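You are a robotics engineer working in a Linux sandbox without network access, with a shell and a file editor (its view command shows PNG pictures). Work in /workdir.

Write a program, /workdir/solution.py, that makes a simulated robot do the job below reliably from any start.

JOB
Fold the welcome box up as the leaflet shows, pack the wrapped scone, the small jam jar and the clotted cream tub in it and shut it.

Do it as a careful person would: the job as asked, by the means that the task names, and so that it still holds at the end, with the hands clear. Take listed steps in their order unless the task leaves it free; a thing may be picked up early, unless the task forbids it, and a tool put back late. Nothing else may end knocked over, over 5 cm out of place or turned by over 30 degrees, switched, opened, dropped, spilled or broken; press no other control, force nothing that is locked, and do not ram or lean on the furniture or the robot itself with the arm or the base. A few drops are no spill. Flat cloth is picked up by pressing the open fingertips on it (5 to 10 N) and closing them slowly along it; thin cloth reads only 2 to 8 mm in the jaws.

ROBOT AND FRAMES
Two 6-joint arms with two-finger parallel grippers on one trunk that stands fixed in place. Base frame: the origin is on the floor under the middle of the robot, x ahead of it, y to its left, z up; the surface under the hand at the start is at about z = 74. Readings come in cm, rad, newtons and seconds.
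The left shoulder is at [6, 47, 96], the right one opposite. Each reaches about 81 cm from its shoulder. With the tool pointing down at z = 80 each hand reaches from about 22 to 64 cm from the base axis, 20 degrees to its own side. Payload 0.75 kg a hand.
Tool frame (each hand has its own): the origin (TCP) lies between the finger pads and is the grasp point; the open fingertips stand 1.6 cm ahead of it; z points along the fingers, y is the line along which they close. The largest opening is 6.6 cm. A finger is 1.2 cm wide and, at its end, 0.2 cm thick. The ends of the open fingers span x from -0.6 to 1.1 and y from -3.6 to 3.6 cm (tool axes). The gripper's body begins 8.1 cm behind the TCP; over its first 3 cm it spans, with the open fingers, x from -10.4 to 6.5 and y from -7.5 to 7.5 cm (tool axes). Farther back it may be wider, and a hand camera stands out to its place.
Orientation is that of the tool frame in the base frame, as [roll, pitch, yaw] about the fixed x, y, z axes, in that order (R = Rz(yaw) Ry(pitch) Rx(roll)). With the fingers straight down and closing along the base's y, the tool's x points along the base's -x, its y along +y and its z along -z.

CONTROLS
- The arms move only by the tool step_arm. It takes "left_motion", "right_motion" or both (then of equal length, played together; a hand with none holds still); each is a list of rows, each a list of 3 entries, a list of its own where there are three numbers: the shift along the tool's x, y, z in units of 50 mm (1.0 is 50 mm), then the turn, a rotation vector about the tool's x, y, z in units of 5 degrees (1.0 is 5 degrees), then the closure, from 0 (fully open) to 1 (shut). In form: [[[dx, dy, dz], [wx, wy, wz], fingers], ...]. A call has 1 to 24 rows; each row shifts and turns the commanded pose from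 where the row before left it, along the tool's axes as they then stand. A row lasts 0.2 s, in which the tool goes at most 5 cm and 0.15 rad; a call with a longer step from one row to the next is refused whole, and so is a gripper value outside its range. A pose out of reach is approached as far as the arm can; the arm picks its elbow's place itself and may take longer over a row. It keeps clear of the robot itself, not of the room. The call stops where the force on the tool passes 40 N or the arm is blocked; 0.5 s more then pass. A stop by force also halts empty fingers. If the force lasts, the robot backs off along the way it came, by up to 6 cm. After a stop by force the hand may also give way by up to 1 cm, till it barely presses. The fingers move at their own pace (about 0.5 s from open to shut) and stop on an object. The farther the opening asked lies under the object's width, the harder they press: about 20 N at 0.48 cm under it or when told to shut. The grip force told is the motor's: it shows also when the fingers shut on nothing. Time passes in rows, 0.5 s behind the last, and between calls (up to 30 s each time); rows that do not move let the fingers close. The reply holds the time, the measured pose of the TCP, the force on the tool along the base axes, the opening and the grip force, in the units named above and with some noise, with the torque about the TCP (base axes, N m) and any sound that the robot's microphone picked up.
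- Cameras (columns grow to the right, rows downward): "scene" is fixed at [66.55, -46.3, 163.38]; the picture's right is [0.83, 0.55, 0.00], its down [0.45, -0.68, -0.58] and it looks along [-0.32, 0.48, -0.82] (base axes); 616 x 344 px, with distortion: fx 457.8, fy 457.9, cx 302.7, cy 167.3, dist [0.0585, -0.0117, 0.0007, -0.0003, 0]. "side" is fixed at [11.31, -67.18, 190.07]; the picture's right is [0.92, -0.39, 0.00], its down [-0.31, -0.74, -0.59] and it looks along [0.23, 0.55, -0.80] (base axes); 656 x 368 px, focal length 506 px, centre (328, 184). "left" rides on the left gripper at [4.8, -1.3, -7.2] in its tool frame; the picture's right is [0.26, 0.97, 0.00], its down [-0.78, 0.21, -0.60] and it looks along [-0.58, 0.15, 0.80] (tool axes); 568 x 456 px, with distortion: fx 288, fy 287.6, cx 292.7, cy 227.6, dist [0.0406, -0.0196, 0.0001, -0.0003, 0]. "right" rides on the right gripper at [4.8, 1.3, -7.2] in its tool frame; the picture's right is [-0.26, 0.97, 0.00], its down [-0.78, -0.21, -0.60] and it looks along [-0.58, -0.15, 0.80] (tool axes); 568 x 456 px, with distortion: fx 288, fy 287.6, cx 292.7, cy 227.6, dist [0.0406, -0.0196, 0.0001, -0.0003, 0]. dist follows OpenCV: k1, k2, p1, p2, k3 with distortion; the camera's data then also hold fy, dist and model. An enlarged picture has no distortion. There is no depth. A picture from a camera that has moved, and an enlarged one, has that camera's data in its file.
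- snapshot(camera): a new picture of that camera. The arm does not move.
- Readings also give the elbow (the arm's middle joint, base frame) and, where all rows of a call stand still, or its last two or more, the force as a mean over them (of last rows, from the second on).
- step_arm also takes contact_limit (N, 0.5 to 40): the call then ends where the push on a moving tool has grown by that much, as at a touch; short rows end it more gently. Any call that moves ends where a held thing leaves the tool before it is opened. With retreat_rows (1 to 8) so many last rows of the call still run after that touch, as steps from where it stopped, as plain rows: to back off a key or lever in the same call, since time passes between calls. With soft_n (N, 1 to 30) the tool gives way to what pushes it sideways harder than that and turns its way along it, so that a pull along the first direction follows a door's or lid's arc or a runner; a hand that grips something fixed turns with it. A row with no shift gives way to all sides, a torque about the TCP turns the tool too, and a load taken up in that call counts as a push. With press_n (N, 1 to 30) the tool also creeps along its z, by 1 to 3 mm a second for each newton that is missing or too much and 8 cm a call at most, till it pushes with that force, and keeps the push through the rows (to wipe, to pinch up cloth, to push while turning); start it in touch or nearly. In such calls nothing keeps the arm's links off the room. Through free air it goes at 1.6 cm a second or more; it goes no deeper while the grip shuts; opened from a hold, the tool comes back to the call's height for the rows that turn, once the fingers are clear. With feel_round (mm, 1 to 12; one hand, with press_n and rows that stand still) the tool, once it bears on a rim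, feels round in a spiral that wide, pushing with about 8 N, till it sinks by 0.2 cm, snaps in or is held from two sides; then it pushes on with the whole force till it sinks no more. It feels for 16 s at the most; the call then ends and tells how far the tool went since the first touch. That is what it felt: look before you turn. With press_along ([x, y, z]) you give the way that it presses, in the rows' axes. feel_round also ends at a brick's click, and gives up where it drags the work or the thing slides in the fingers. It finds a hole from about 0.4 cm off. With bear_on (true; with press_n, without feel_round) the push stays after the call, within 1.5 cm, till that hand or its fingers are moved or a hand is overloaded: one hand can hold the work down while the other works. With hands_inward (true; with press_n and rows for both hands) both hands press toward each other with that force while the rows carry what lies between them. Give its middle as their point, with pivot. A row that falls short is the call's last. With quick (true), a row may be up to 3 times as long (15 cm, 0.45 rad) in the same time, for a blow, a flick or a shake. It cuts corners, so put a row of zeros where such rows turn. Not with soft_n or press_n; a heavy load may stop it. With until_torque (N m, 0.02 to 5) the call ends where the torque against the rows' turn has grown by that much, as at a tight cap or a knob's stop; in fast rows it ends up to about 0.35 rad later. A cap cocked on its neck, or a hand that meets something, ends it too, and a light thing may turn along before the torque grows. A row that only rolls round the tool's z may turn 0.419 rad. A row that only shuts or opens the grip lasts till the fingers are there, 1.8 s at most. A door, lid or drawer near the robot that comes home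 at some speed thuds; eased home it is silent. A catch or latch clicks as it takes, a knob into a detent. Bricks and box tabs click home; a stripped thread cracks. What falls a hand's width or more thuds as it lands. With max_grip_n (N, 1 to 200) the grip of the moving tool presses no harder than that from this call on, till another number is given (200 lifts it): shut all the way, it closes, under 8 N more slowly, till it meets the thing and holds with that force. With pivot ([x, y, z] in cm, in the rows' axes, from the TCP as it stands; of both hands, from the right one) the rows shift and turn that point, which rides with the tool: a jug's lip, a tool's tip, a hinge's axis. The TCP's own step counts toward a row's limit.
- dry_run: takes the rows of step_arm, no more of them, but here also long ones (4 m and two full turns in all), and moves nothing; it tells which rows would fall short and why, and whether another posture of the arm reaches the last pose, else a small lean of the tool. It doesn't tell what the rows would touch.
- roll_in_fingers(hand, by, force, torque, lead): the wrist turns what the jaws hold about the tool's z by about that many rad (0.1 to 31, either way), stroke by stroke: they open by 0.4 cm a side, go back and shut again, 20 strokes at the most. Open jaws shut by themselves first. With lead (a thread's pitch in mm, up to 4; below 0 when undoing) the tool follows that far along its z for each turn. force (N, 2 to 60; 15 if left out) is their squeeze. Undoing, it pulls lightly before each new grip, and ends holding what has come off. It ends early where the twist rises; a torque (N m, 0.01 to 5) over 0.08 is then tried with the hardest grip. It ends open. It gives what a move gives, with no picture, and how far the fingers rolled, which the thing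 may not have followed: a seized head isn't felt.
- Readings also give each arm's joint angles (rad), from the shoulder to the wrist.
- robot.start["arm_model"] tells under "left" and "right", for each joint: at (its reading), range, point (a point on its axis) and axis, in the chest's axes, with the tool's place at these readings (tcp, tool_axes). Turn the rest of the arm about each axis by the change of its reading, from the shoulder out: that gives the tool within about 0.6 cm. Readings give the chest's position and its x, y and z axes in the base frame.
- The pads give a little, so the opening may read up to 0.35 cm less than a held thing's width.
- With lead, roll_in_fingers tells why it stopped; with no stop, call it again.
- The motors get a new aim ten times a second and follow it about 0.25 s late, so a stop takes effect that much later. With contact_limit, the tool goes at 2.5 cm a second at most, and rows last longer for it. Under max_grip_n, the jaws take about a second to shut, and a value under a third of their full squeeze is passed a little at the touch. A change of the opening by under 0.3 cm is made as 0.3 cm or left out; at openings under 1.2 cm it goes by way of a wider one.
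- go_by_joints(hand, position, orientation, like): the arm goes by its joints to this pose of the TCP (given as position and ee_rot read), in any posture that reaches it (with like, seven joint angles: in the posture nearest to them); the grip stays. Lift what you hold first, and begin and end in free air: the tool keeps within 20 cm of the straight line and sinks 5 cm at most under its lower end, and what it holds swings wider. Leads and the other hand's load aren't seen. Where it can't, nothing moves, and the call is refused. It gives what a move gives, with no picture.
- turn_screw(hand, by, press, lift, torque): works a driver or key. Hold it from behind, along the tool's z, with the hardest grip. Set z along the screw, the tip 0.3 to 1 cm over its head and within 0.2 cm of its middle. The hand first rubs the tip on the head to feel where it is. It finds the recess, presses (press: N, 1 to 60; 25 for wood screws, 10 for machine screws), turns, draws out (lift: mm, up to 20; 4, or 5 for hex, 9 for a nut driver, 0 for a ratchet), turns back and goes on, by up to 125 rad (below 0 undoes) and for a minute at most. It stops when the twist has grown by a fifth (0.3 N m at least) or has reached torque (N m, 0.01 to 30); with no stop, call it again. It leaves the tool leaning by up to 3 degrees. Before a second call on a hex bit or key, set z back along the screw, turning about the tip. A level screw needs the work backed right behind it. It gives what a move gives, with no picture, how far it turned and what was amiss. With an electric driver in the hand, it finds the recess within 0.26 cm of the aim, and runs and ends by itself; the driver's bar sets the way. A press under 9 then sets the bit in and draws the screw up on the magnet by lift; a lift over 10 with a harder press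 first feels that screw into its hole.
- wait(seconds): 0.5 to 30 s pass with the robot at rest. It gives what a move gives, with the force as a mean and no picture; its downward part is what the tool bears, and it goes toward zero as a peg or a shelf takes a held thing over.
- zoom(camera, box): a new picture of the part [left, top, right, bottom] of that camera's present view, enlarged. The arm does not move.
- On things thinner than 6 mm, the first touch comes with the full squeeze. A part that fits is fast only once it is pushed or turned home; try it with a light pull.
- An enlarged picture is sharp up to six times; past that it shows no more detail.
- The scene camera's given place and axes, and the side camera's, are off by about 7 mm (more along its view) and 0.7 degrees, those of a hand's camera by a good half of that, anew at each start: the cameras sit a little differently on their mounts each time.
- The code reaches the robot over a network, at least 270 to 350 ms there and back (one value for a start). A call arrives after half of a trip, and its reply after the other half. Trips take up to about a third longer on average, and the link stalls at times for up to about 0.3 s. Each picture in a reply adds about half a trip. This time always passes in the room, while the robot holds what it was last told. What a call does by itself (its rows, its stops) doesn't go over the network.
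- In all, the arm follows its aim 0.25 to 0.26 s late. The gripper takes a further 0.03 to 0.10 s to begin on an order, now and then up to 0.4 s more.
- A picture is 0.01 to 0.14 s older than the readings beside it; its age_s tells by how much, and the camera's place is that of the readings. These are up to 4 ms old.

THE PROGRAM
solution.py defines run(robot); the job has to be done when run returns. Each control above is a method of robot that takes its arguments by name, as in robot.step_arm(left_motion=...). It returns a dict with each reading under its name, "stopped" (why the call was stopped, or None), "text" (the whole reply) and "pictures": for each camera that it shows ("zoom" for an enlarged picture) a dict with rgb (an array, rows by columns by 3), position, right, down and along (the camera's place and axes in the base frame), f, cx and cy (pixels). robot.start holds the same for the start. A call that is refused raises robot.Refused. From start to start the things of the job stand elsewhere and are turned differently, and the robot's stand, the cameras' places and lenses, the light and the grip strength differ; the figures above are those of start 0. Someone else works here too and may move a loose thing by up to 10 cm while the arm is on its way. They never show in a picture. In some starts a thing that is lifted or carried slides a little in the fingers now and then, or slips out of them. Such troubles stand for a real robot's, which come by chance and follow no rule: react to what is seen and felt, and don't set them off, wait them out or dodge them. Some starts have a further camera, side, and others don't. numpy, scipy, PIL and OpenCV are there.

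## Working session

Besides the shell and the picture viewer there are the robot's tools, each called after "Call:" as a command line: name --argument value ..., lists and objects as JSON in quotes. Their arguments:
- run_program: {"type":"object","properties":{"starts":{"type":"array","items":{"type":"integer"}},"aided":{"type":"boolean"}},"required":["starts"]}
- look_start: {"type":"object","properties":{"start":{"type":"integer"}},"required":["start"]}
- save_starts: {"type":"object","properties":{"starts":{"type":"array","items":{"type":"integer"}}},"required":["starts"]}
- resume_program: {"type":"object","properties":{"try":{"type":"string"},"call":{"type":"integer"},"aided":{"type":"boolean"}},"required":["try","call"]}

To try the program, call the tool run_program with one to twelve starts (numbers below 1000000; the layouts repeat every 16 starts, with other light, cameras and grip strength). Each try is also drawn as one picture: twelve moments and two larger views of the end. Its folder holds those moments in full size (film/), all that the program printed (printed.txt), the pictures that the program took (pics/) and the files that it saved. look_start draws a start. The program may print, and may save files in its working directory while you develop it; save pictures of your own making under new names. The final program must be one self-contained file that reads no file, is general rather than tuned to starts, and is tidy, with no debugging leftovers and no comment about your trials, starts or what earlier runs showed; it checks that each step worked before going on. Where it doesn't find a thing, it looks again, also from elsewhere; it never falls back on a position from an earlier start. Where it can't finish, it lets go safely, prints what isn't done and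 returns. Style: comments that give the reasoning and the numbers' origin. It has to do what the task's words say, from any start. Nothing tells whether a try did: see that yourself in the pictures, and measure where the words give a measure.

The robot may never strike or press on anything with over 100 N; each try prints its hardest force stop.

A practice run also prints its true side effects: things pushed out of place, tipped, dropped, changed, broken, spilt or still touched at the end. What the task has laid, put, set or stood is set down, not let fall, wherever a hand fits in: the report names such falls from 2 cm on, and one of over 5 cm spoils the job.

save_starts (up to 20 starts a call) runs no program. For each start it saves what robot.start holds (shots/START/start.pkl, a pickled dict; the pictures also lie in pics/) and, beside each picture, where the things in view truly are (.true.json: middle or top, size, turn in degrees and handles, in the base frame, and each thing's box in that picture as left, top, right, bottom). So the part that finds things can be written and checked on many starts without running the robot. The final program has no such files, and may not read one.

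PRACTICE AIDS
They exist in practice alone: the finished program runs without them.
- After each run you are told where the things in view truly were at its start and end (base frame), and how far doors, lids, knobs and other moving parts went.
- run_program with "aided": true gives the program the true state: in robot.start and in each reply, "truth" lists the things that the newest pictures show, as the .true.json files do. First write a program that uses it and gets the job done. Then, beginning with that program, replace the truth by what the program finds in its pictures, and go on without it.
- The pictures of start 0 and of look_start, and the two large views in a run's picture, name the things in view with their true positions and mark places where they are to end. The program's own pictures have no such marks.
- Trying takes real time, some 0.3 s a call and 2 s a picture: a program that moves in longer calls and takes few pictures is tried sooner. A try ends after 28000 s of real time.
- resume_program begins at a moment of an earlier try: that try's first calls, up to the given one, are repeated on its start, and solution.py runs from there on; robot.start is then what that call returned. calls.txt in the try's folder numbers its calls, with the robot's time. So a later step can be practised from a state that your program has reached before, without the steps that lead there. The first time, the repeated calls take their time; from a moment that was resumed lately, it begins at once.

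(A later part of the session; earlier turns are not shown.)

```bash
cd /workdir; cat src/p2_arm.py src/p3_box.py
```

```text
# ---------------------------------------------------------------- arms

OPEN = 6.6
# The middle of the fingers' ends in the tool frame, and a fingertip's thickness.
TIP = np.array([0.3, 0.0, 1.65])
TIP_THICK = 0.18
# The joints' stiffness (N cm / rad), and the lag (rad) by which they trail their aim against friction.
STIFFNESS = np.array([15000.0, 20000.0, 35000.0, 4500.0, 12000.0, 1500.0])
FRICTION = np.array([0.0025, 0.017, 0.0077, 0.0025, 0.0033, 0.0025])
# Balls that cover the open hand, in the tool frame: x, y, z and radius.
HAND = np.array([(0.3, s * y, z, r) for s in (-1, 1) for y, z, r in ((3.4, 0.7, 1.0), (3.9, -1.8, 1.8), (4.5, -5, 2.8), (5.5, -8.8, 2.6))]
                + [(0, 0, -9, 3), (0, 0, -13, 4), (0, 0, -19, 4.5), (-5, 0, -12, 3), (-9, 0, -11.7, 3.5), (5, 0, -8, 2.4)])
# The corners of the open fingers' ends and bases, the wrist and both cameras, in the tool frame.
HULL = np.array([(x, y, z) for xs, half, zs in (((-0.2, 0.8), 3.5, (1.65,)), ((-2.5, 3.1), 7.5, (-7.5, -10)), ((-4, 4), 4, (-22,)),
                                               ((-11.5, -7), 2.3, (-9, -14)), ((6.3,), 2.3, (-6.5, -9)))
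                 for x in xs for y in (-half, half) for z in zs])
# The hands keep between the robot's platform and the leaflet's stand, which leans back by 20 degrees.
NEAR_X, FAR_X = 19.0, 52.0
# The wrist, 20 cm behind the tool, gets at most 59 cm from the shoulder.
REACH = 57.5


def extent(p, R):
    """How far a hand reaches toward the leaflet, and downward."""
    hull = p + HULL @ R.T
    return np.array([(hull[:, 0] - 0.36 * (hull[:, 2] - TABLE)).max(), -hull[:, 2].min()])


def told_pose(reply, name):
    """A tool's pose as the robot reads it."""
    return np.array(reply[name + "_position"]), Rotation.from_euler("xyz", reply[name + "_ee_rot"]).as_matrix()


class Way:
    """A waypoint: the tool's pose, the opening (cm) and the force (N) to push with."""

    def __init__(self, p, R, width, push=(0, 0, 0), shut=False):
        self.p, self.R, self.width, self.shut = np.array(p, float), R, width, shut
        self.push = np.array(push, float)

    def moved(self, by):
        return Way(self.p + by, self.R, self.width, shut=self.shut)

    def back(self, by):
        return self.moved(-by * self.R[:, 2])


class Arm:
    """One arm: where it is wanted, and the aim that its soft joints need to get there."""

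    def __init__(self, name, start):
        self.name = name
        self.side = 1 if name == "left" else -1
        self.chain = Chain(start["arm_model"][name], np.round(start["chest position"]))
        self.zero = np.zeros(6)           # true joint angles less their readings
        self.longer = 0.0                 # how much farther the fingers reach than the readings tell
        self.q = self.chain.q0.copy()     # the readings wanted
        self.read = self.q.copy()
        self.width, self.closure, self.push = OPEN, 0.0, np.zeros(3)
        # At the start the robot aims straight down, and the hand hangs about 0.5 cm under that aim.
        self.aim = (self.chain.p0 + 0.5 * UP, tool_axes(0))
        self.loaded = self.q.copy()
        self.sense = np.zeros(6)          # the way each joint last went, -1 to 1
        self.trim = np.zeros(6)           # a measured correction of the aim
        self.command = self.q.copy()      # the joint angles aimed at
        p, R = told_pose(start, name)
        eye, camera = given_pose(start["pictures"][name])
        self.mount, self.mount_error = ((eye - p) @ R, R.T @ camera), np.zeros(6)
        self.checks = 1                   # how often the robot's own aim was checked against the readings

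    def pose(self, q=None):
        p, R = self.chain.pose((self.read if q is None else q) + self.zero)
        return p + self.longer * R[:, 2], R

    def camera(self, q=None):
        p, R = self.chain.pose((self.read if q is None else q) + self.zero)
        return p + R @ (self.mount[0] + self.mount_error[:3]), R @ from_vector(self.mount_error[3:]) @ self.mount[1]

    def balls(self, q):
        """Middles and radii of balls that cover the hand and the forearm."""
        p, R, points, _ = self.chain.links(q + self.zero)
        return np.r_[p + HAND[:, :3] @ R.T, np.linspace(points[4], points[2], 7)], np.r_[HAND[:, 3], np.full(7, 4.5)]

    def gap(self, q, other):
        """How near this arm comes to the other one at these joint angles."""
        (a, r), (b, s) = self.balls(q), other.balls(other.q)
        return (np.linalg.norm(a[:, None] - b, axis=2) - r[:, None] - s).min()

    def tip(self):
        p, R = self.pose()
        return p + R @ TIP

    def way(self):
        return Way(*self.pose(self.q), self.width, self.push, self.closure == 1 and self.width > 0)

    def solve(self, way, q):
        q, error = self.chain.solve(way.p - self.longer * way.R[:, 2], way.R, q + self.zero)
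        return q - self.zero, error

    def stretch(self, way):
        """From the shoulder to the wrist."""
        return way.p - 20 * way.R[:, 2] - self.chain.points[1]

    def posture(self, way):
        """Joint angles for a pose with the wrist bent the usual way, or None if out of reach."""
        to = self.stretch(way)
        waist = np.arctan2(-self.side * to[1], to[0])
        for roll in (0.0, 2.0, -2.0):
            seed = np.array([waist * np.sign(self.chain.q0[0]), 0.5, 1.2, 0.0, 1.3, roll])
            q, error = self.solve(way, seed)
            if error < 0.05 and q[4] > 0:
                return q
        return None

    def reaches(self, way):
        return np.linalg.norm(self.stretch(way)) < REACH and self.posture(way) is not None

    def row(self, q, closure, push):
        """The step_arm row that brings the joints to q while the fingertips push with that force."""
        p, R, points, axes = self.chain.links(q)
        loaded = q + np.cross(axes, p + R @ TIP - points) @ push / STIFFNESS
        self.sense = np.clip(self.sense + (loaded - self.loaded) / 0.0005, -1, 1)
        # The motors make up for most of the arm's weight. What is left bends each joint in
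        # proportion to the weight's lever (cm), which also adds to the shoulder's friction.
        hand = p - 14 * R[:, 2]
        lever = [cross(at - points[j], UP) @ axes[j]
                 for j, at in ((1, hand), (1, points[2]), (2, hand), (5, hand - 9 * R[:, 0]))]
        sag = 1e-3 * np.array([0, 0.24 * lever[0] + 0.2 * lever[1], 0.12 * lever[2], 0, 0, 0.4 * lever[3]])
        friction = FRICTION + np.array([0, 3e-4 * (abs(lever[0]) - 40), 0, 0, 0, 0])
        self.command = loaded + sag + self.sense * friction + self.trim
        p, R = self.chain.pose(self.command)
        p0, R0 = self.aim
        shift, turn = R0.T @ (p - p0), to_vector(R0.T @ R)
        shift *= min(1, 4.95 / (np.linalg.norm(shift) + 1e-9))
        turn *= min(1, 0.148 / (np.linalg.norm(turn) + 1e-9))
        self.aim = (p0 + R0 @ shift, R0 @ from_vector(turn))
        self.q, self.loaded, self.closure, self.push = q, loaded, closure, push
        return [(shift / 5).tolist(), np.degrees(turn / 5).tolist(), float(np.clip(closure, 0, 1))]

    def line(self, ways, speed=3.5):
        """Steps (q, closure, push) along straight lines through the waypoints; speed in cm a row."""
        steps, q, last, closure = [], self.q, self.way(), self.closure
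        for way in ways:
            turn = to_vector(last.R.T @ way.R)
            goal = 1.0 if way.shut else 1 - way.width / OPEN
            count = int(np.ceil(max(np.linalg.norm(way.p - last.p) / speed,
                                    np.linalg.norm(turn) / min(0.12, 0.04 + 0.05 * speed),
                                    np.linalg.norm(way.push - last.push) / 4, abs(goal - closure) / 0.35, 1e-3)))
            for f in np.arange(1, count + 1) / count:
                q, error = self.solve(Way(last.p + f * (way.p - last.p), last.R @ from_vector(f * turn), 0), q)
                if error > 0.15:
                    raise Trouble(f"the {self.name} hand cannot reach {np.round(way.p).tolist()}")
                steps.append((q, closure + f * (goal - closure), last.push + f * (way.push - last.push)))
            last, closure = way, goal
        self.width = last.width
        return steps

    def swing(self, way):
        """Steps to a waypoint with all joints turning evenly, for long moves through free air."""
        q = self.posture(way)
        if q is None:
            raise Trouble(f"the {self.name} hand cannot reach {np.round(way.p).tolist()}")
        poses = [self.pose(self.q + f * (q - self.q)) for f in np.linspace(0, 1, 9)]
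        count = int(np.ceil(8 * max(max(np.linalg.norm(b[0] - a[0]) / 4.0,
                                        np.linalg.norm(to_vector(a[1].T @ b[1])) / 0.135)
                                    for a, b in zip(poses, poses[1:])) + 1e-3))
        steps, goal, self.width = [], 1.0 if way.shut else 1 - way.width / OPEN, way.width
        # On its way the hand comes no lower and no nearer to the leaflet than at its ends.
        bounds = np.max([extent(*poses[0]), extent(*poses[-1]), (FAR_X - 2, -np.inf)], 0)
        for f in np.arange(1, count + 1) / count:
            between = self.q + f * (q - self.q)
            p, R = self.pose(between)
            far, low = np.maximum(extent(p, R) - bounds, 0)
            steps.append((self.solve(Way(p + (-far, 0, low), R, 0), between)[0],
                          self.closure + f * (goal - self.closure), np.zeros(3)))
        return steps


class Stopped(Exception):
    """The robot ended a move early."""


class Rig:
    """Both arms."""

    heard = ""

    def __init__(self, robot):
        self.robot, self.reply = robot, robot.start
        self.left, self.right = Arm("left", robot.start), Arm("right", robot.start)
        self.arms = (self.left, self.right)

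    def took(self, reply):
        self.reply = reply
        self.heard += str(reply.get("heard", ""))
        for arm in self.arms:
            # The angles are told to 0.001 rad, 0.05 cm at the hand; the hand's place is told more finely.
            q = np.array(reply[arm.name + "_joint angles"])[Chain.USED]
            p, _, points, axes = arm.chain.links(q)
            J = np.cross(axes, p - points).T
            arm.read = q + J.T @ np.linalg.solve(J @ J.T + 400 * np.eye(3), told_pose(self.reply, arm.name)[0] - p)
        return reply

    def opening(self, arm):
        return self.reply[arm.name + "_width"]

    def force(self, arm):
        return np.array(self.reply[arm.name + "_wrist_force"])

    def restart(self, arm):
        """After a move that ended early, the robot aims at about where the hand is."""
        arm.aim, arm.q, arm.loaded = told_pose(self.reply, arm.name), arm.read.copy(), arm.read.copy()
        arm.push, arm.sense, arm.checks = np.zeros(3), np.zeros(6), 0

    def play(self, paths, loose=False, **options):
        """Plays {arm: steps} together; the shorter path waits at its end. The robot stops when a thing
        leaves the fingers. Where they only bend card between them (loose), the move goes on from there."""
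        first, count = 0, max(map(len, paths.values()), default=0)
        while first < count:
            rows = {arm.name + "_motion": [arm.row(*steps[min(k, len(steps) - 1)])
                                           for k in range(first, min(count, first + 24))]
                    for arm, steps in paths.items()}
            try:
                reply = self.took(self.robot.step_arm(**rows, **options))
            except self.robot.Refused as refusal:
                reply = {"stopped": str(refusal)}
            short = [f"{key}: {reply[key]}" for key in reply if "out of reach" in key]
            if reply["stopped"] or short:
                for arm in self.arms if reply["stopped"] else paths:
                    self.restart(arm)
                slipped = re.search(r"row (\d+).*held thing left", reply["stopped"] or "")
                if not (loose and slipped):
                    raise Stopped(reply["stopped"] or short[0])
                first += max(1, int(slipped[1]) - 1)
            else:
                first += 24

    def move(self, arm, *ways, speed=3.5, **options):
        self.play({arm: arm.line(ways, speed)}, **options)

    def swing(self, goals):
        for arm in goals:
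            arm.trim[:] = 0
        self.play({arm: arm.swing(way) for arm, way in goals.items()})
        for arm in goals:
            # Rows only tell changes. In free air, the readings show what the robot aims at.
            arm.checks = min(arm.checks + 1, 4)
            (p0, R0), (p, R) = arm.aim, arm.chain.pose(arm.command + arm.read - arm.q)
            arm.aim = (p0 + (p - p0) / arm.checks, R0 @ from_vector(to_vector(R0.T @ R) / arm.checks))

    def picture(self, arm=None):
        """A new picture from an arm's camera or from the scene camera."""
        name = arm.name if arm else "scene"
        data = self.robot.snapshot(camera=name)["pictures"][name]
        if arm is None:
            return Picture(data)
        # The picture comes without readings, but the camera's told place gives them.
        eye, camera = given_pose(data)
        R = camera @ arm.mount[1].T
        arm.read = arm.chain.solve(eye - R @ arm.mount[0], R, arm.read)[0]
        return Picture(data, arm.camera())

    def rest(self, seconds):
        self.took(self.robot.wait(seconds=seconds))

    def settle(self, arm, tolerance=0.15):
        """In free air: corrects the aim by what the readings show."""
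        if np.linalg.norm(arm.pose(arm.q)[0] - arm.pose()[0]) > tolerance:
            arm.trim += np.clip(arm.q - arm.read, -0.02, 0.02)
            self.play({arm: [(arm.q, arm.closure, arm.push)]})

    def squeeze(self, arm, newtons):
        """Shuts the fingers on something with this force and gives their opening."""
        self.play({arm: [(arm.q, 1.0, arm.push)] * 6}, loose=True, max_grip_n=newtons)
        arm.width = self.opening(arm)
        return arm.width


# ---------------------------------------------------------------- the box

# The box's frame stands on the table under the middle of its base: x across the box, away from
# the robot, y toward the lid. Outlines are those of the flat blank, in cm.
BOARD = 0.3
AXIS_Z = 0.14
SIDE_X, WALL_Y, EAR_Y, WING_X = 8.65, 8.17, 7.82, 8.19
TOP_Y, INNER_Y, END_Y, LID_Y, FLAP_Y = 13.47, 14.14, 19.12, 13.47, 28.8
SIDE_HEIGHT, WALL_HEIGHT, WING_WIDTH, FLAP_WIDTH = 5.13, 5.3, 4.38, 4.3


def mirrored(half):
    return half + [(-x, y) for x, y in half[::-1]]


def make_panels():
    """name: (parent, outline, a point of the crease, the direction from the crease into the panel)"""
    panels = {
        "base": (None, mirrored([(SIDE_X, -WALL_Y), (SIDE_X, WALL_Y)]), None, None),
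        "front": ("base", mirrored([(8.66, -TOP_Y), (8.66, -WALL_Y)]), (0, -WALL_Y), (0, -1)),
        "top": ("front", mirrored([(8.28, -INNER_Y), (8.28, -TOP_Y)]), (0, -TOP_Y), (0, -1)),
        "inner": ("top", mirrored([(7.95, -END_Y), (8.25, -INNER_Y)]), (0, -INNER_Y), (0, -1)),
        "back": ("base", mirrored([(8.55, WALL_Y), (8.55, LID_Y)]), (0, WALL_Y), (0, 1)),
        "lid": ("back", mirrored([(WING_X, LID_Y), (WING_X, FLAP_Y)]), (0, LID_Y), (0, 1)),
        "flap": ("lid", mirrored([(7.68, FLAP_Y), (6.5, 33.1)]), (0, FLAP_Y), (0, 1)),
    }
    wing = [(WING_X, 14.0), (8.95, 14.2), (9.86, 14.77), (10.79, 15.78), (11.69, 17.17), (12.56, 18.9),
            (12.56, 26.25), (WING_X, 27.95)]
    side = [(SIDE_X, -EAR_Y), (13.78, -EAR_Y), (13.78, EAR_Y), (SIDE_X, EAR_Y)]
    ear = [(8.9, EAR_Y), (13.59, EAR_Y), (13.59, 11.71), (12.56, 13.73), (8.9, 13.73)]
    for s, name in ((-1, "near"), (1, "far")):
        panels[name + " side"] = ("base", [(s * x, y) for x, y in side[::s]], (s * SIDE_X, 0), (s, 0))
        panels[name + " wing"] = ("lid", [(s * x, y) for x, y in wing[::s]], (s * WING_X, 0), (s, 0))
        for e, end in ((-1, "front"), (1, "back")):
            panels[f"{name} {end} ear"] = (name + " side", [(s * x, e * y) for x, y in ear[::s * e]],
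                                           (0, e * EAR_Y), (0, e))
    return panels


PANELS = make_panels()
NEAR_FAR = {-1: "near", 1: "far"}
FRONT_BACK = {-1: "front", 1: "back"}


class Box:
    """Where the box stands and how far each crease is folded (degrees)."""

    def __init__(self, x, y, yaw, folds=None):
        self.origin, self.yaw = np.array([x, y, TABLE]), yaw
        self.axes = about(UP, np.radians(yaw))
        self.folds = dict.fromkeys(PANELS, 0.0) | (folds or {})

    def but(self, **folds):
        return Box(*self.origin[:2], self.yaw, self.folds | folds)

    def point(self, at):
        return self.origin + np.asarray(at, float) @ self.axes.T

    def local(self, p):
        return (np.asarray(p, float) - self.origin) @ self.axes

    def placing(self, name):
        """(R, t) that carry the panel from the flat blank to its place in the box's frame."""
        parent, _, crease, out = PANELS[name]
        if parent is None:
            return np.eye(3), np.zeros(3)
        R, t = self.placing(parent)
        turn, pivot = about((out[1], -out[0], 0), np.radians(self.folds[name])), np.array([*crease, AXIS_Z])
        return R @ turn, t + R @ (pivot - turn @ pivot)

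    def on(self, name, flat):
        """Points given on the flat blank, in the box's frame."""
        R, t = self.placing(name)
        return np.asarray(flat, float) @ R.T + t

    def way(self, at, axes, width, finger=0, push=(0, 0, 0), shut=False):
        """A waypoint in the box's frame. At `at` is the middle of the fingertips or, with finger
        +1 or -1, the inner edge of the fingertip on that side of the tool's y."""
        R = self.axes @ axes
        p = self.point(at) - R @ (TIP + (0, finger * width / 2, 0))
        return Way(p, R, width, self.axes @ np.array(push, float), shut)

    def touch(self, at, normal, axes, width, finger=0, newtons=0.0):
        """A waypoint at which a corner of the fingertip, 1 cm wide, bears on a face."""
        return self.way(at + normal * 0.5 * abs(normal @ axes[:, 0]), axes, width, finger, -normal * newtons)

    def outside(self, name, flat):
        """A point of the face that lay on the table, and that face's normal."""
        return self.on(name, (*flat, 0)), -self.placing(name)[0] @ UP

    def astride(self, first, second, push=(0, 0, 0), less=0.0):
        """A waypoint with a fingertip at each of two points; the second lies farther toward the lid."""
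        across = second - first
        axes = tool_axes(0, 0, -np.degrees(np.arctan2(across[2], across[1])))
        return self.way(second, axes, np.linalg.norm(across) - less, 1, push)
```

```bash
cd /workdir; cat src/p5_look.py src/p4b_items.py; cat dev/body.py dev/build.py dev/l.sh
```

```text
# ---------------------------------------------------------------- looking

X, Y = np.eye(3)[:2]


def corner(axes):
    """How far the lower corner of a fingertip, 1 cm wide, lies under its middle."""
    return UP * 0.5 * abs(axes[2, 0])


def leaning(arm, away, lean_x=0.0):
    """Fingers closing across the box, the hand leant toward its own arm's side, out of the other's way."""
    return tool_axes(90 * arm.side, lean_x, away * arm.side)


def distances(points, others):
    """How far each point is from the nearest of the others, seen from above."""
    others = np.array([other[:2] for other in others]).reshape(-1, 2)
    return np.linalg.norm(np.array(points)[:, None, :2] - others, axis=2).min(1, initial=np.inf)


def viewpoint(arm, other, axes, points, clear, nearness):
    """Where the open hand, turned like this and so many cm over the table, sees these points
    best. Gives the view's worth and the waypoint, which is None if there is no such place."""
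    hull, (balls, radii) = HULL @ axes.T, other.balls(other.q)
    places = np.mgrid[22:48:2.0, -36:40:2.0, 0:15:3.0].reshape(3, -1).T + UP * (TABLE + clear - hull[:, 2].min())
    places = places[(places[:, 0] + hull[:, 0].min() > NEAR_X) & (places[:, 0] + hull[:, 0].max() < FAR_X)
                    & (np.linalg.norm(places - 20 * axes[:, 2] - arm.chain.points[1], axis=1) < 57)]
    gaps = np.linalg.norm(places[:, None, None] + (HAND[:, :3] @ axes.T)[:, None] - balls, axis=3) - HAND[:, 3:] - radii
    places, (eye, camera) = places[np.all(gaps > 4, (1, 2))], arm.mount
    sight = (points - places[:, None]) @ axes - eye
    local, passing = sight @ camera, eye + sight * (TIP[2] - eye[2]) / np.maximum(sight[..., 2:], 0.1)
    # A point has to lie well inside the picture, and over the fingertips or between them.
    seen = ((np.abs(local[..., 0]) < 0.85 * local[..., 2]) & (np.abs(local[..., 1]) < 0.65 * local[..., 2])
            & ((passing[..., 0] > 1.8) | (np.abs(passing[..., 1]) < 2.6)))
    worth = np.sum(seen / np.maximum(np.linalg.norm(sight, axis=2), 22) ** nearness, 1)
    for k in np.argsort(-worth)[:8]:
        way = Way(places[k], axes, OPEN)
        q = arm.posture(way)
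        if seen[k].mean() > 0.15 and q is not None and arm.gap(q, other) > 3:
            return worth[k], way
    return 0, None


class Scout:
    """Moves the hands about and finds out where things are."""

    def __init__(self, robot):
        self.rig = Rig(robot)
        self.left, self.right = self.rig.arms
        self.box = Box(38, 15, 0)
        self.food = dict.fromkeys(FOOD)           # where the things stand
        self.packed = set()
        self.bare = np.zeros(MAP.shape[:2], bool)  # where the table's wood was seen

    def other(self, arm):
        return self.right if arm is self.left else self.left

    def headroom(self):
        return max(9.0, outline_points(self.box)[:, 2].max() - TABLE + 3.5)

    def bring(self, goals):
        """Takes the hands to their waypoints, over everything that stands on the table."""
        def raised(arm, way):
            way = way.moved(UP * max(0, TABLE + self.headroom() + extent(way.p, way.R)[1]))
            out = arm.stretch(way)
            return way.moved(-unit(out * (1, 1, 0)) * max(0, np.linalg.norm(out) - REACH))

        self.rig.play({arm: arm.line([raised(arm, arm.way())]) for arm in goals if raised(arm, arm.way()).p[2] > arm.way().p[2] + 0.5})
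        self.rig.swing({arm: raised(arm, way) for arm, way in goals.items()})
        self.rig.play({arm: arm.line([way], 2.0) for arm, way in goals.items() if np.any(raised(arm, way).p != way.p)})

    def put_aside(self, *arms):
        ways = {arm: Box(0, 0, 0).way((36, 32 * arm.side, 25), leaning(arm, 10), OPEN) for arm in arms}
        self.bring({arm: way for arm, way in ways.items() if np.linalg.norm(way.p - arm.way().p) > 1})

    def release(self, arm, by=2.0):
        way = arm.way()
        self.rig.move(arm, way.moved(0), way.moved(UP * by))

    def tip_of(self, arm, finger):
        p, R = arm.pose()
        return self.box.local(p + R @ (TIP + (0, finger * self.rig.opening(arm) / 2, 0)))

    def views_of_blank(self, arm, box):
        """Views from postures like those of the job: heading, and lean forward and to the arm's side."""
        self.put_aside(self.other(arm))
        views = []
        for heading, lean_x, away in ((-90, 0, 20), (-90, 25, 0), (0, 0, -15), (0, -25, 0), (0, 0, 0), (0, 20, 10), (0, 0, 40),
                                      (45, -20, 20), (90, 0, 25), (90, 0, 50), (180, 0, 30)):
            axes = tool_axes(heading * arm.side, lean_x, away * arm.side)
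            _, way = viewpoint(arm, self.other(arm), axes, outline_points(box)[::6], 7, 0.5)
            if way is None:
                continue
            with suppress(Stopped):
                self.rig.swing({arm: way})
            picture = self.rig.picture(arm)
            seen, _ = search_box(picture, box, 5, 10)
            covariance = locate_camera(picture, seen)
            if covariance is not None:
                views.append((arm, arm.read.copy(), (seen.local(picture.p), seen.axes.T @ picture.R), covariance))
        return views

    def survey(self):
        """The readings are degrees off. The flat blank, whose outline is known, serves to calibrate them."""
        for _ in range(3):
            box, _ = search_box(self.rig.picture(), self.box, 22, 44)
            views = [self.views_of_blank(arm, box) for arm in self.rig.arms]
            say(self, 'views %s' % list(map(len, views)))
            if min(map(len, views)) >= 4:
                self.box, misfits = calibrate(sum(views, []), box)
                say(self, 'misfits %s' % np.round(misfits, 1))
                # If the blank was moved meanwhile, the views contradict each other.
                if np.mean(misfits < 3) > 0.8:
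                    return
            self.put_aside(*self.rig.arms)
        raise Trouble("the flat box was not found")

    def feel_fingers(self, arm):
        """Pictures tell the fingers' reach to some millimetres only; a touch tells it to a fraction of one."""
        def tips(height, newtons=0):
            return self.box.touch(np.array([-2, -2, BOARD + height]), UP, axes, 0.0, 0, newtons)

        axes = leaning(arm, 25)
        self.put_aside(self.other(arm))
        self.bring({arm: tips(2)})
        self.rig.move(arm, tips(0), tips(0, 6), speed=0.5)
        arm.longer += (self.tip_of(arm, 0) - corner(axes) - BOARD)[2] / -axes[2, 2]
        self.release(arm)

    def scan(self, arm):
        picture = self.rig.picture(arm)
        self.bare |= sample(picture.kind, picture.project(MAP)) < -0.5
        return picture

    def view(self, arm, points, higher=0):
        """A picture of these points from the best place that the arm can reach."""
        _, way = max((viewpoint(arm, self.other(arm), tool_axes(0, lean_x, away * arm.side), points, self.headroom() + 1 + higher, 1.0)
                      for lean_x, away in ((0, 25), (-20, 20), (20, 25), (0, 45))), key=lambda view: view[0])
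        with suppress(Stopped):
            self.bring({arm: way} if way else {})
        return self.scan(arm)

    def look(self, *arms, outcomes=({},), near=(0, 0)):
        """Updates the box from these arms' cameras, looking most at a place on it. outcomes are
        the folds that the last step may have left, the likeliest first."""
        guesses = [self.box.but(**folds) for folds in (*outcomes, {})]
        # The wall's top is too narrow to be told from the inner wall.
        worked = [name for name in outcomes[-1] if name != "top"]
        wanted = CARRIES[:, np.isin(list(PANELS), worked)].any(1)[EDGE_PANEL]
        for higher in (0, 5, 10):
            points = outline_points(guesses[0])
            points = np.vstack([points[distances(points, [guesses[0].point((*near, 0))]) < 16][::5], points[wanted][::2]])
            pictures = []
            for arm in arms:
                if len(arms) > 1:
                    self.put_aside(self.other(arm))
                pictures.append(self.view(arm, points, higher))
            # Somebody may have moved the box, so it is also searched for.
            box, share = track(pictures, guesses + [search_box(pictures[0], guess, 13, 16)[0] for guess in guesses], worked)
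            note(self, pictures, box, share, worked)
            if share > 0.45:
                self.box = box
                return
            scene = self.rig.picture()
            guesses = [search_box(scene, guess, 20, 30)[0] for guess in guesses]
        raise Trouble("the box was lost from sight")

    def find_food(self):
        """Looks over the table, and into the box, for what is not packed yet."""
        best = {name: (0, None) for name in FOOD if name not in self.packed}
        views = [(self.right, (38, -22)), (self.right, (56, -18)), (self.right, (50, 0)), (self.left, (52, 2)), (self.left, (32, 0)), (self.right, (48, -38))]
        if self.box.folds["front"] == 90:
            views.insert(0, (self.right, self.box.origin[:2]))
        for arm, middle in views:
            self.put_aside(self.other(arm))
            picture = self.view(arm, np.mgrid[-10:11:4, -14:15:4, 0:1].reshape(3, -1).T + (*middle, TABLE), 4)
            best = {name: max(best[name], spot(picture, name, middle, 26), key=lambda found: found[0]) for name in best}
            say(self, 'food %s' % {k: (round(float(s), 2), None if a is None else a.round(1).tolist()) for k, (s, a) in best.items()})
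            # The second view also shows the table where things are put by.
            if middle[0] > 50 and all(score > 0.7 for score, _ in best.values()):
                break
        scene = self.rig.picture() if any(score < 0.5 for score, _ in best.values()) else None
        for name, (score, at) in best.items():
            if score < 0.5:
                score, at = spot(scene, name, (45, -10), 35)
            if score < 0.3:
                raise Trouble(f"the {name} was not found")
            self.food[name] = at


# ---------------------------------------------------------------- seeing the food

# Each thing's round label: its radius and its height; and the opening of fingers that hold the thing.
FOOD = {"scone": (1.45, 3.1, 5.47), "jar": (1.75, 3.2, 3.98), "tub": (2.5, 2.6, 4.94)}


def ramp(value, zero, one):
    return np.clip((value - zero) / (one - zero), 0, 1).astype(np.float32)


def spot(picture, name, near, reach, floor=0.0):
    """Looks for a thing within so many cm of a place. Gives a score up to 1, and where it stands.
    The picture is laid out flat at the height of the label, which then is a disc of known size."""
    radius, height, _ = FOOD[name]
    cell = 0.15
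    span = np.arange(-reach - 4, reach + 4, cell)
    grid = np.stack(np.meshgrid(near[0] + span, near[1] + span, [TABLE + floor + height], indexing="ij"), -1)[:, :, 0]
    red, green, blue = np.moveaxis(sample(picture.rgb, picture.project(grid)) + 1, -1, 0)

    def share(mask, inner, outer):
        distance = np.hypot(*np.mgrid[-28:29, -28:29]) * cell
        ring = np.float32((distance >= inner) & (distance < outer))
        return cv2.filter2D(mask, -1, ring / ring.sum())

    pale = ramp(green / red, 0.76, 0.82) * ramp(green, 70, 100)
    yellow = ramp(blue / green, 0.76, 0.68)
    label = pale * yellow if name == "tub" else pale * (1 - yellow)
    around = share(label, radius + 0.1, radius + 0.45)
    label = cv2.morphologyEx(label, cv2.MORPH_CLOSE, cv2.getStructuringElement(cv2.MORPH_ELLIPSE, (7, 7)))
    score = share(label, 0, radius) - around
    # The white labels are told apart by what is round them: golden crust, or red jam.
    if name == "scone":
        score *= ramp(share(red * ramp(blue / red, 0.55, 0.45), 1.8, 2.7) / share(red, 0, radius), 0.40, 0.54)
    if name == "jar":
        score *= ramp(share(ramp(green / red, 0.5, 0.38) * ramp(red, 25, 40), 1.8, 3.5), 0.0, 0.008)
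    score[np.linalg.norm(grid[..., :2] - near, axis=2) > reach] = 0
    best = np.unravel_index(score.argmax(), score.shape)
    weights = label * (np.linalg.norm(grid - grid[best], axis=2) < radius + 0.4) + 1e-9
    return score[best], np.tensordot(weights, grid[..., :2], 2) / weights.sum()
def run(robot):
    import traceback
    j = begin(robot)
    if STATE:
        for n in ('survey', 'find_food'):
            setattr(Job, n, lambda job, first=[1], f=getattr(Job, n): first.pop() if first else f(job))
    try: j.work(); print('DONE', end=' ')
    except SystemExit: print('stop', end=' ')
    except Exception as e:
        print('FAILED', repr(e), traceback.format_exc().split('\n')[-4][-70:]); log(traceback.format_exc())
    mark(j, 'end')
    print('#%d t=%.0f' % (j.rig.robot.n, j.rig.reply['time_s']))
"""usage: [STOP=step] build.py body.py [try call]  -> solution.py (dev)"""
import sys,glob,base64,pickle,os
os.chdir('/workdir')
def source(body,state=''):
    s=''.join(open(f).read() for f in sorted(glob.glob('src/p[1-8]*.py')))
    return s+open('dev/real.py').read()+'\nSTATE = %r\nSTOP = %r\n'%(state,os.environ.get('STOP'))+open(body).read()
if __name__=='__main__':
    state=''
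    if len(sys.argv)>2:
        d=glob.glob('runs/'+sys.argv[2]+'*')[0]; blob=open(f'{d}/state_{sys.argv[3]}.pkl','rb').read(); state=base64.b64encode(blob).decode()
        print('resume',os.path.basename(d),'call',pickle.loads(blob)[0])
    s=source(sys.argv[1],state); compile(s,'solution.py','exec'); open('solution.py','w').write(s)
#!/bin/bash
# last run's log, short
d=$(ls -d /workdir/runs/${1:-*} | tail -1); sed -E 's/ (ns|nfe|nbe|fs|ffe|fbe)[=~](8[6-9]|9[0-4])//g; s/ t0$//; s/\(the readings are.*//; s/; the commanded pose.*//' $d/log.txt | grep -v '^   STOP' | cut -c1-${2:-190}
```

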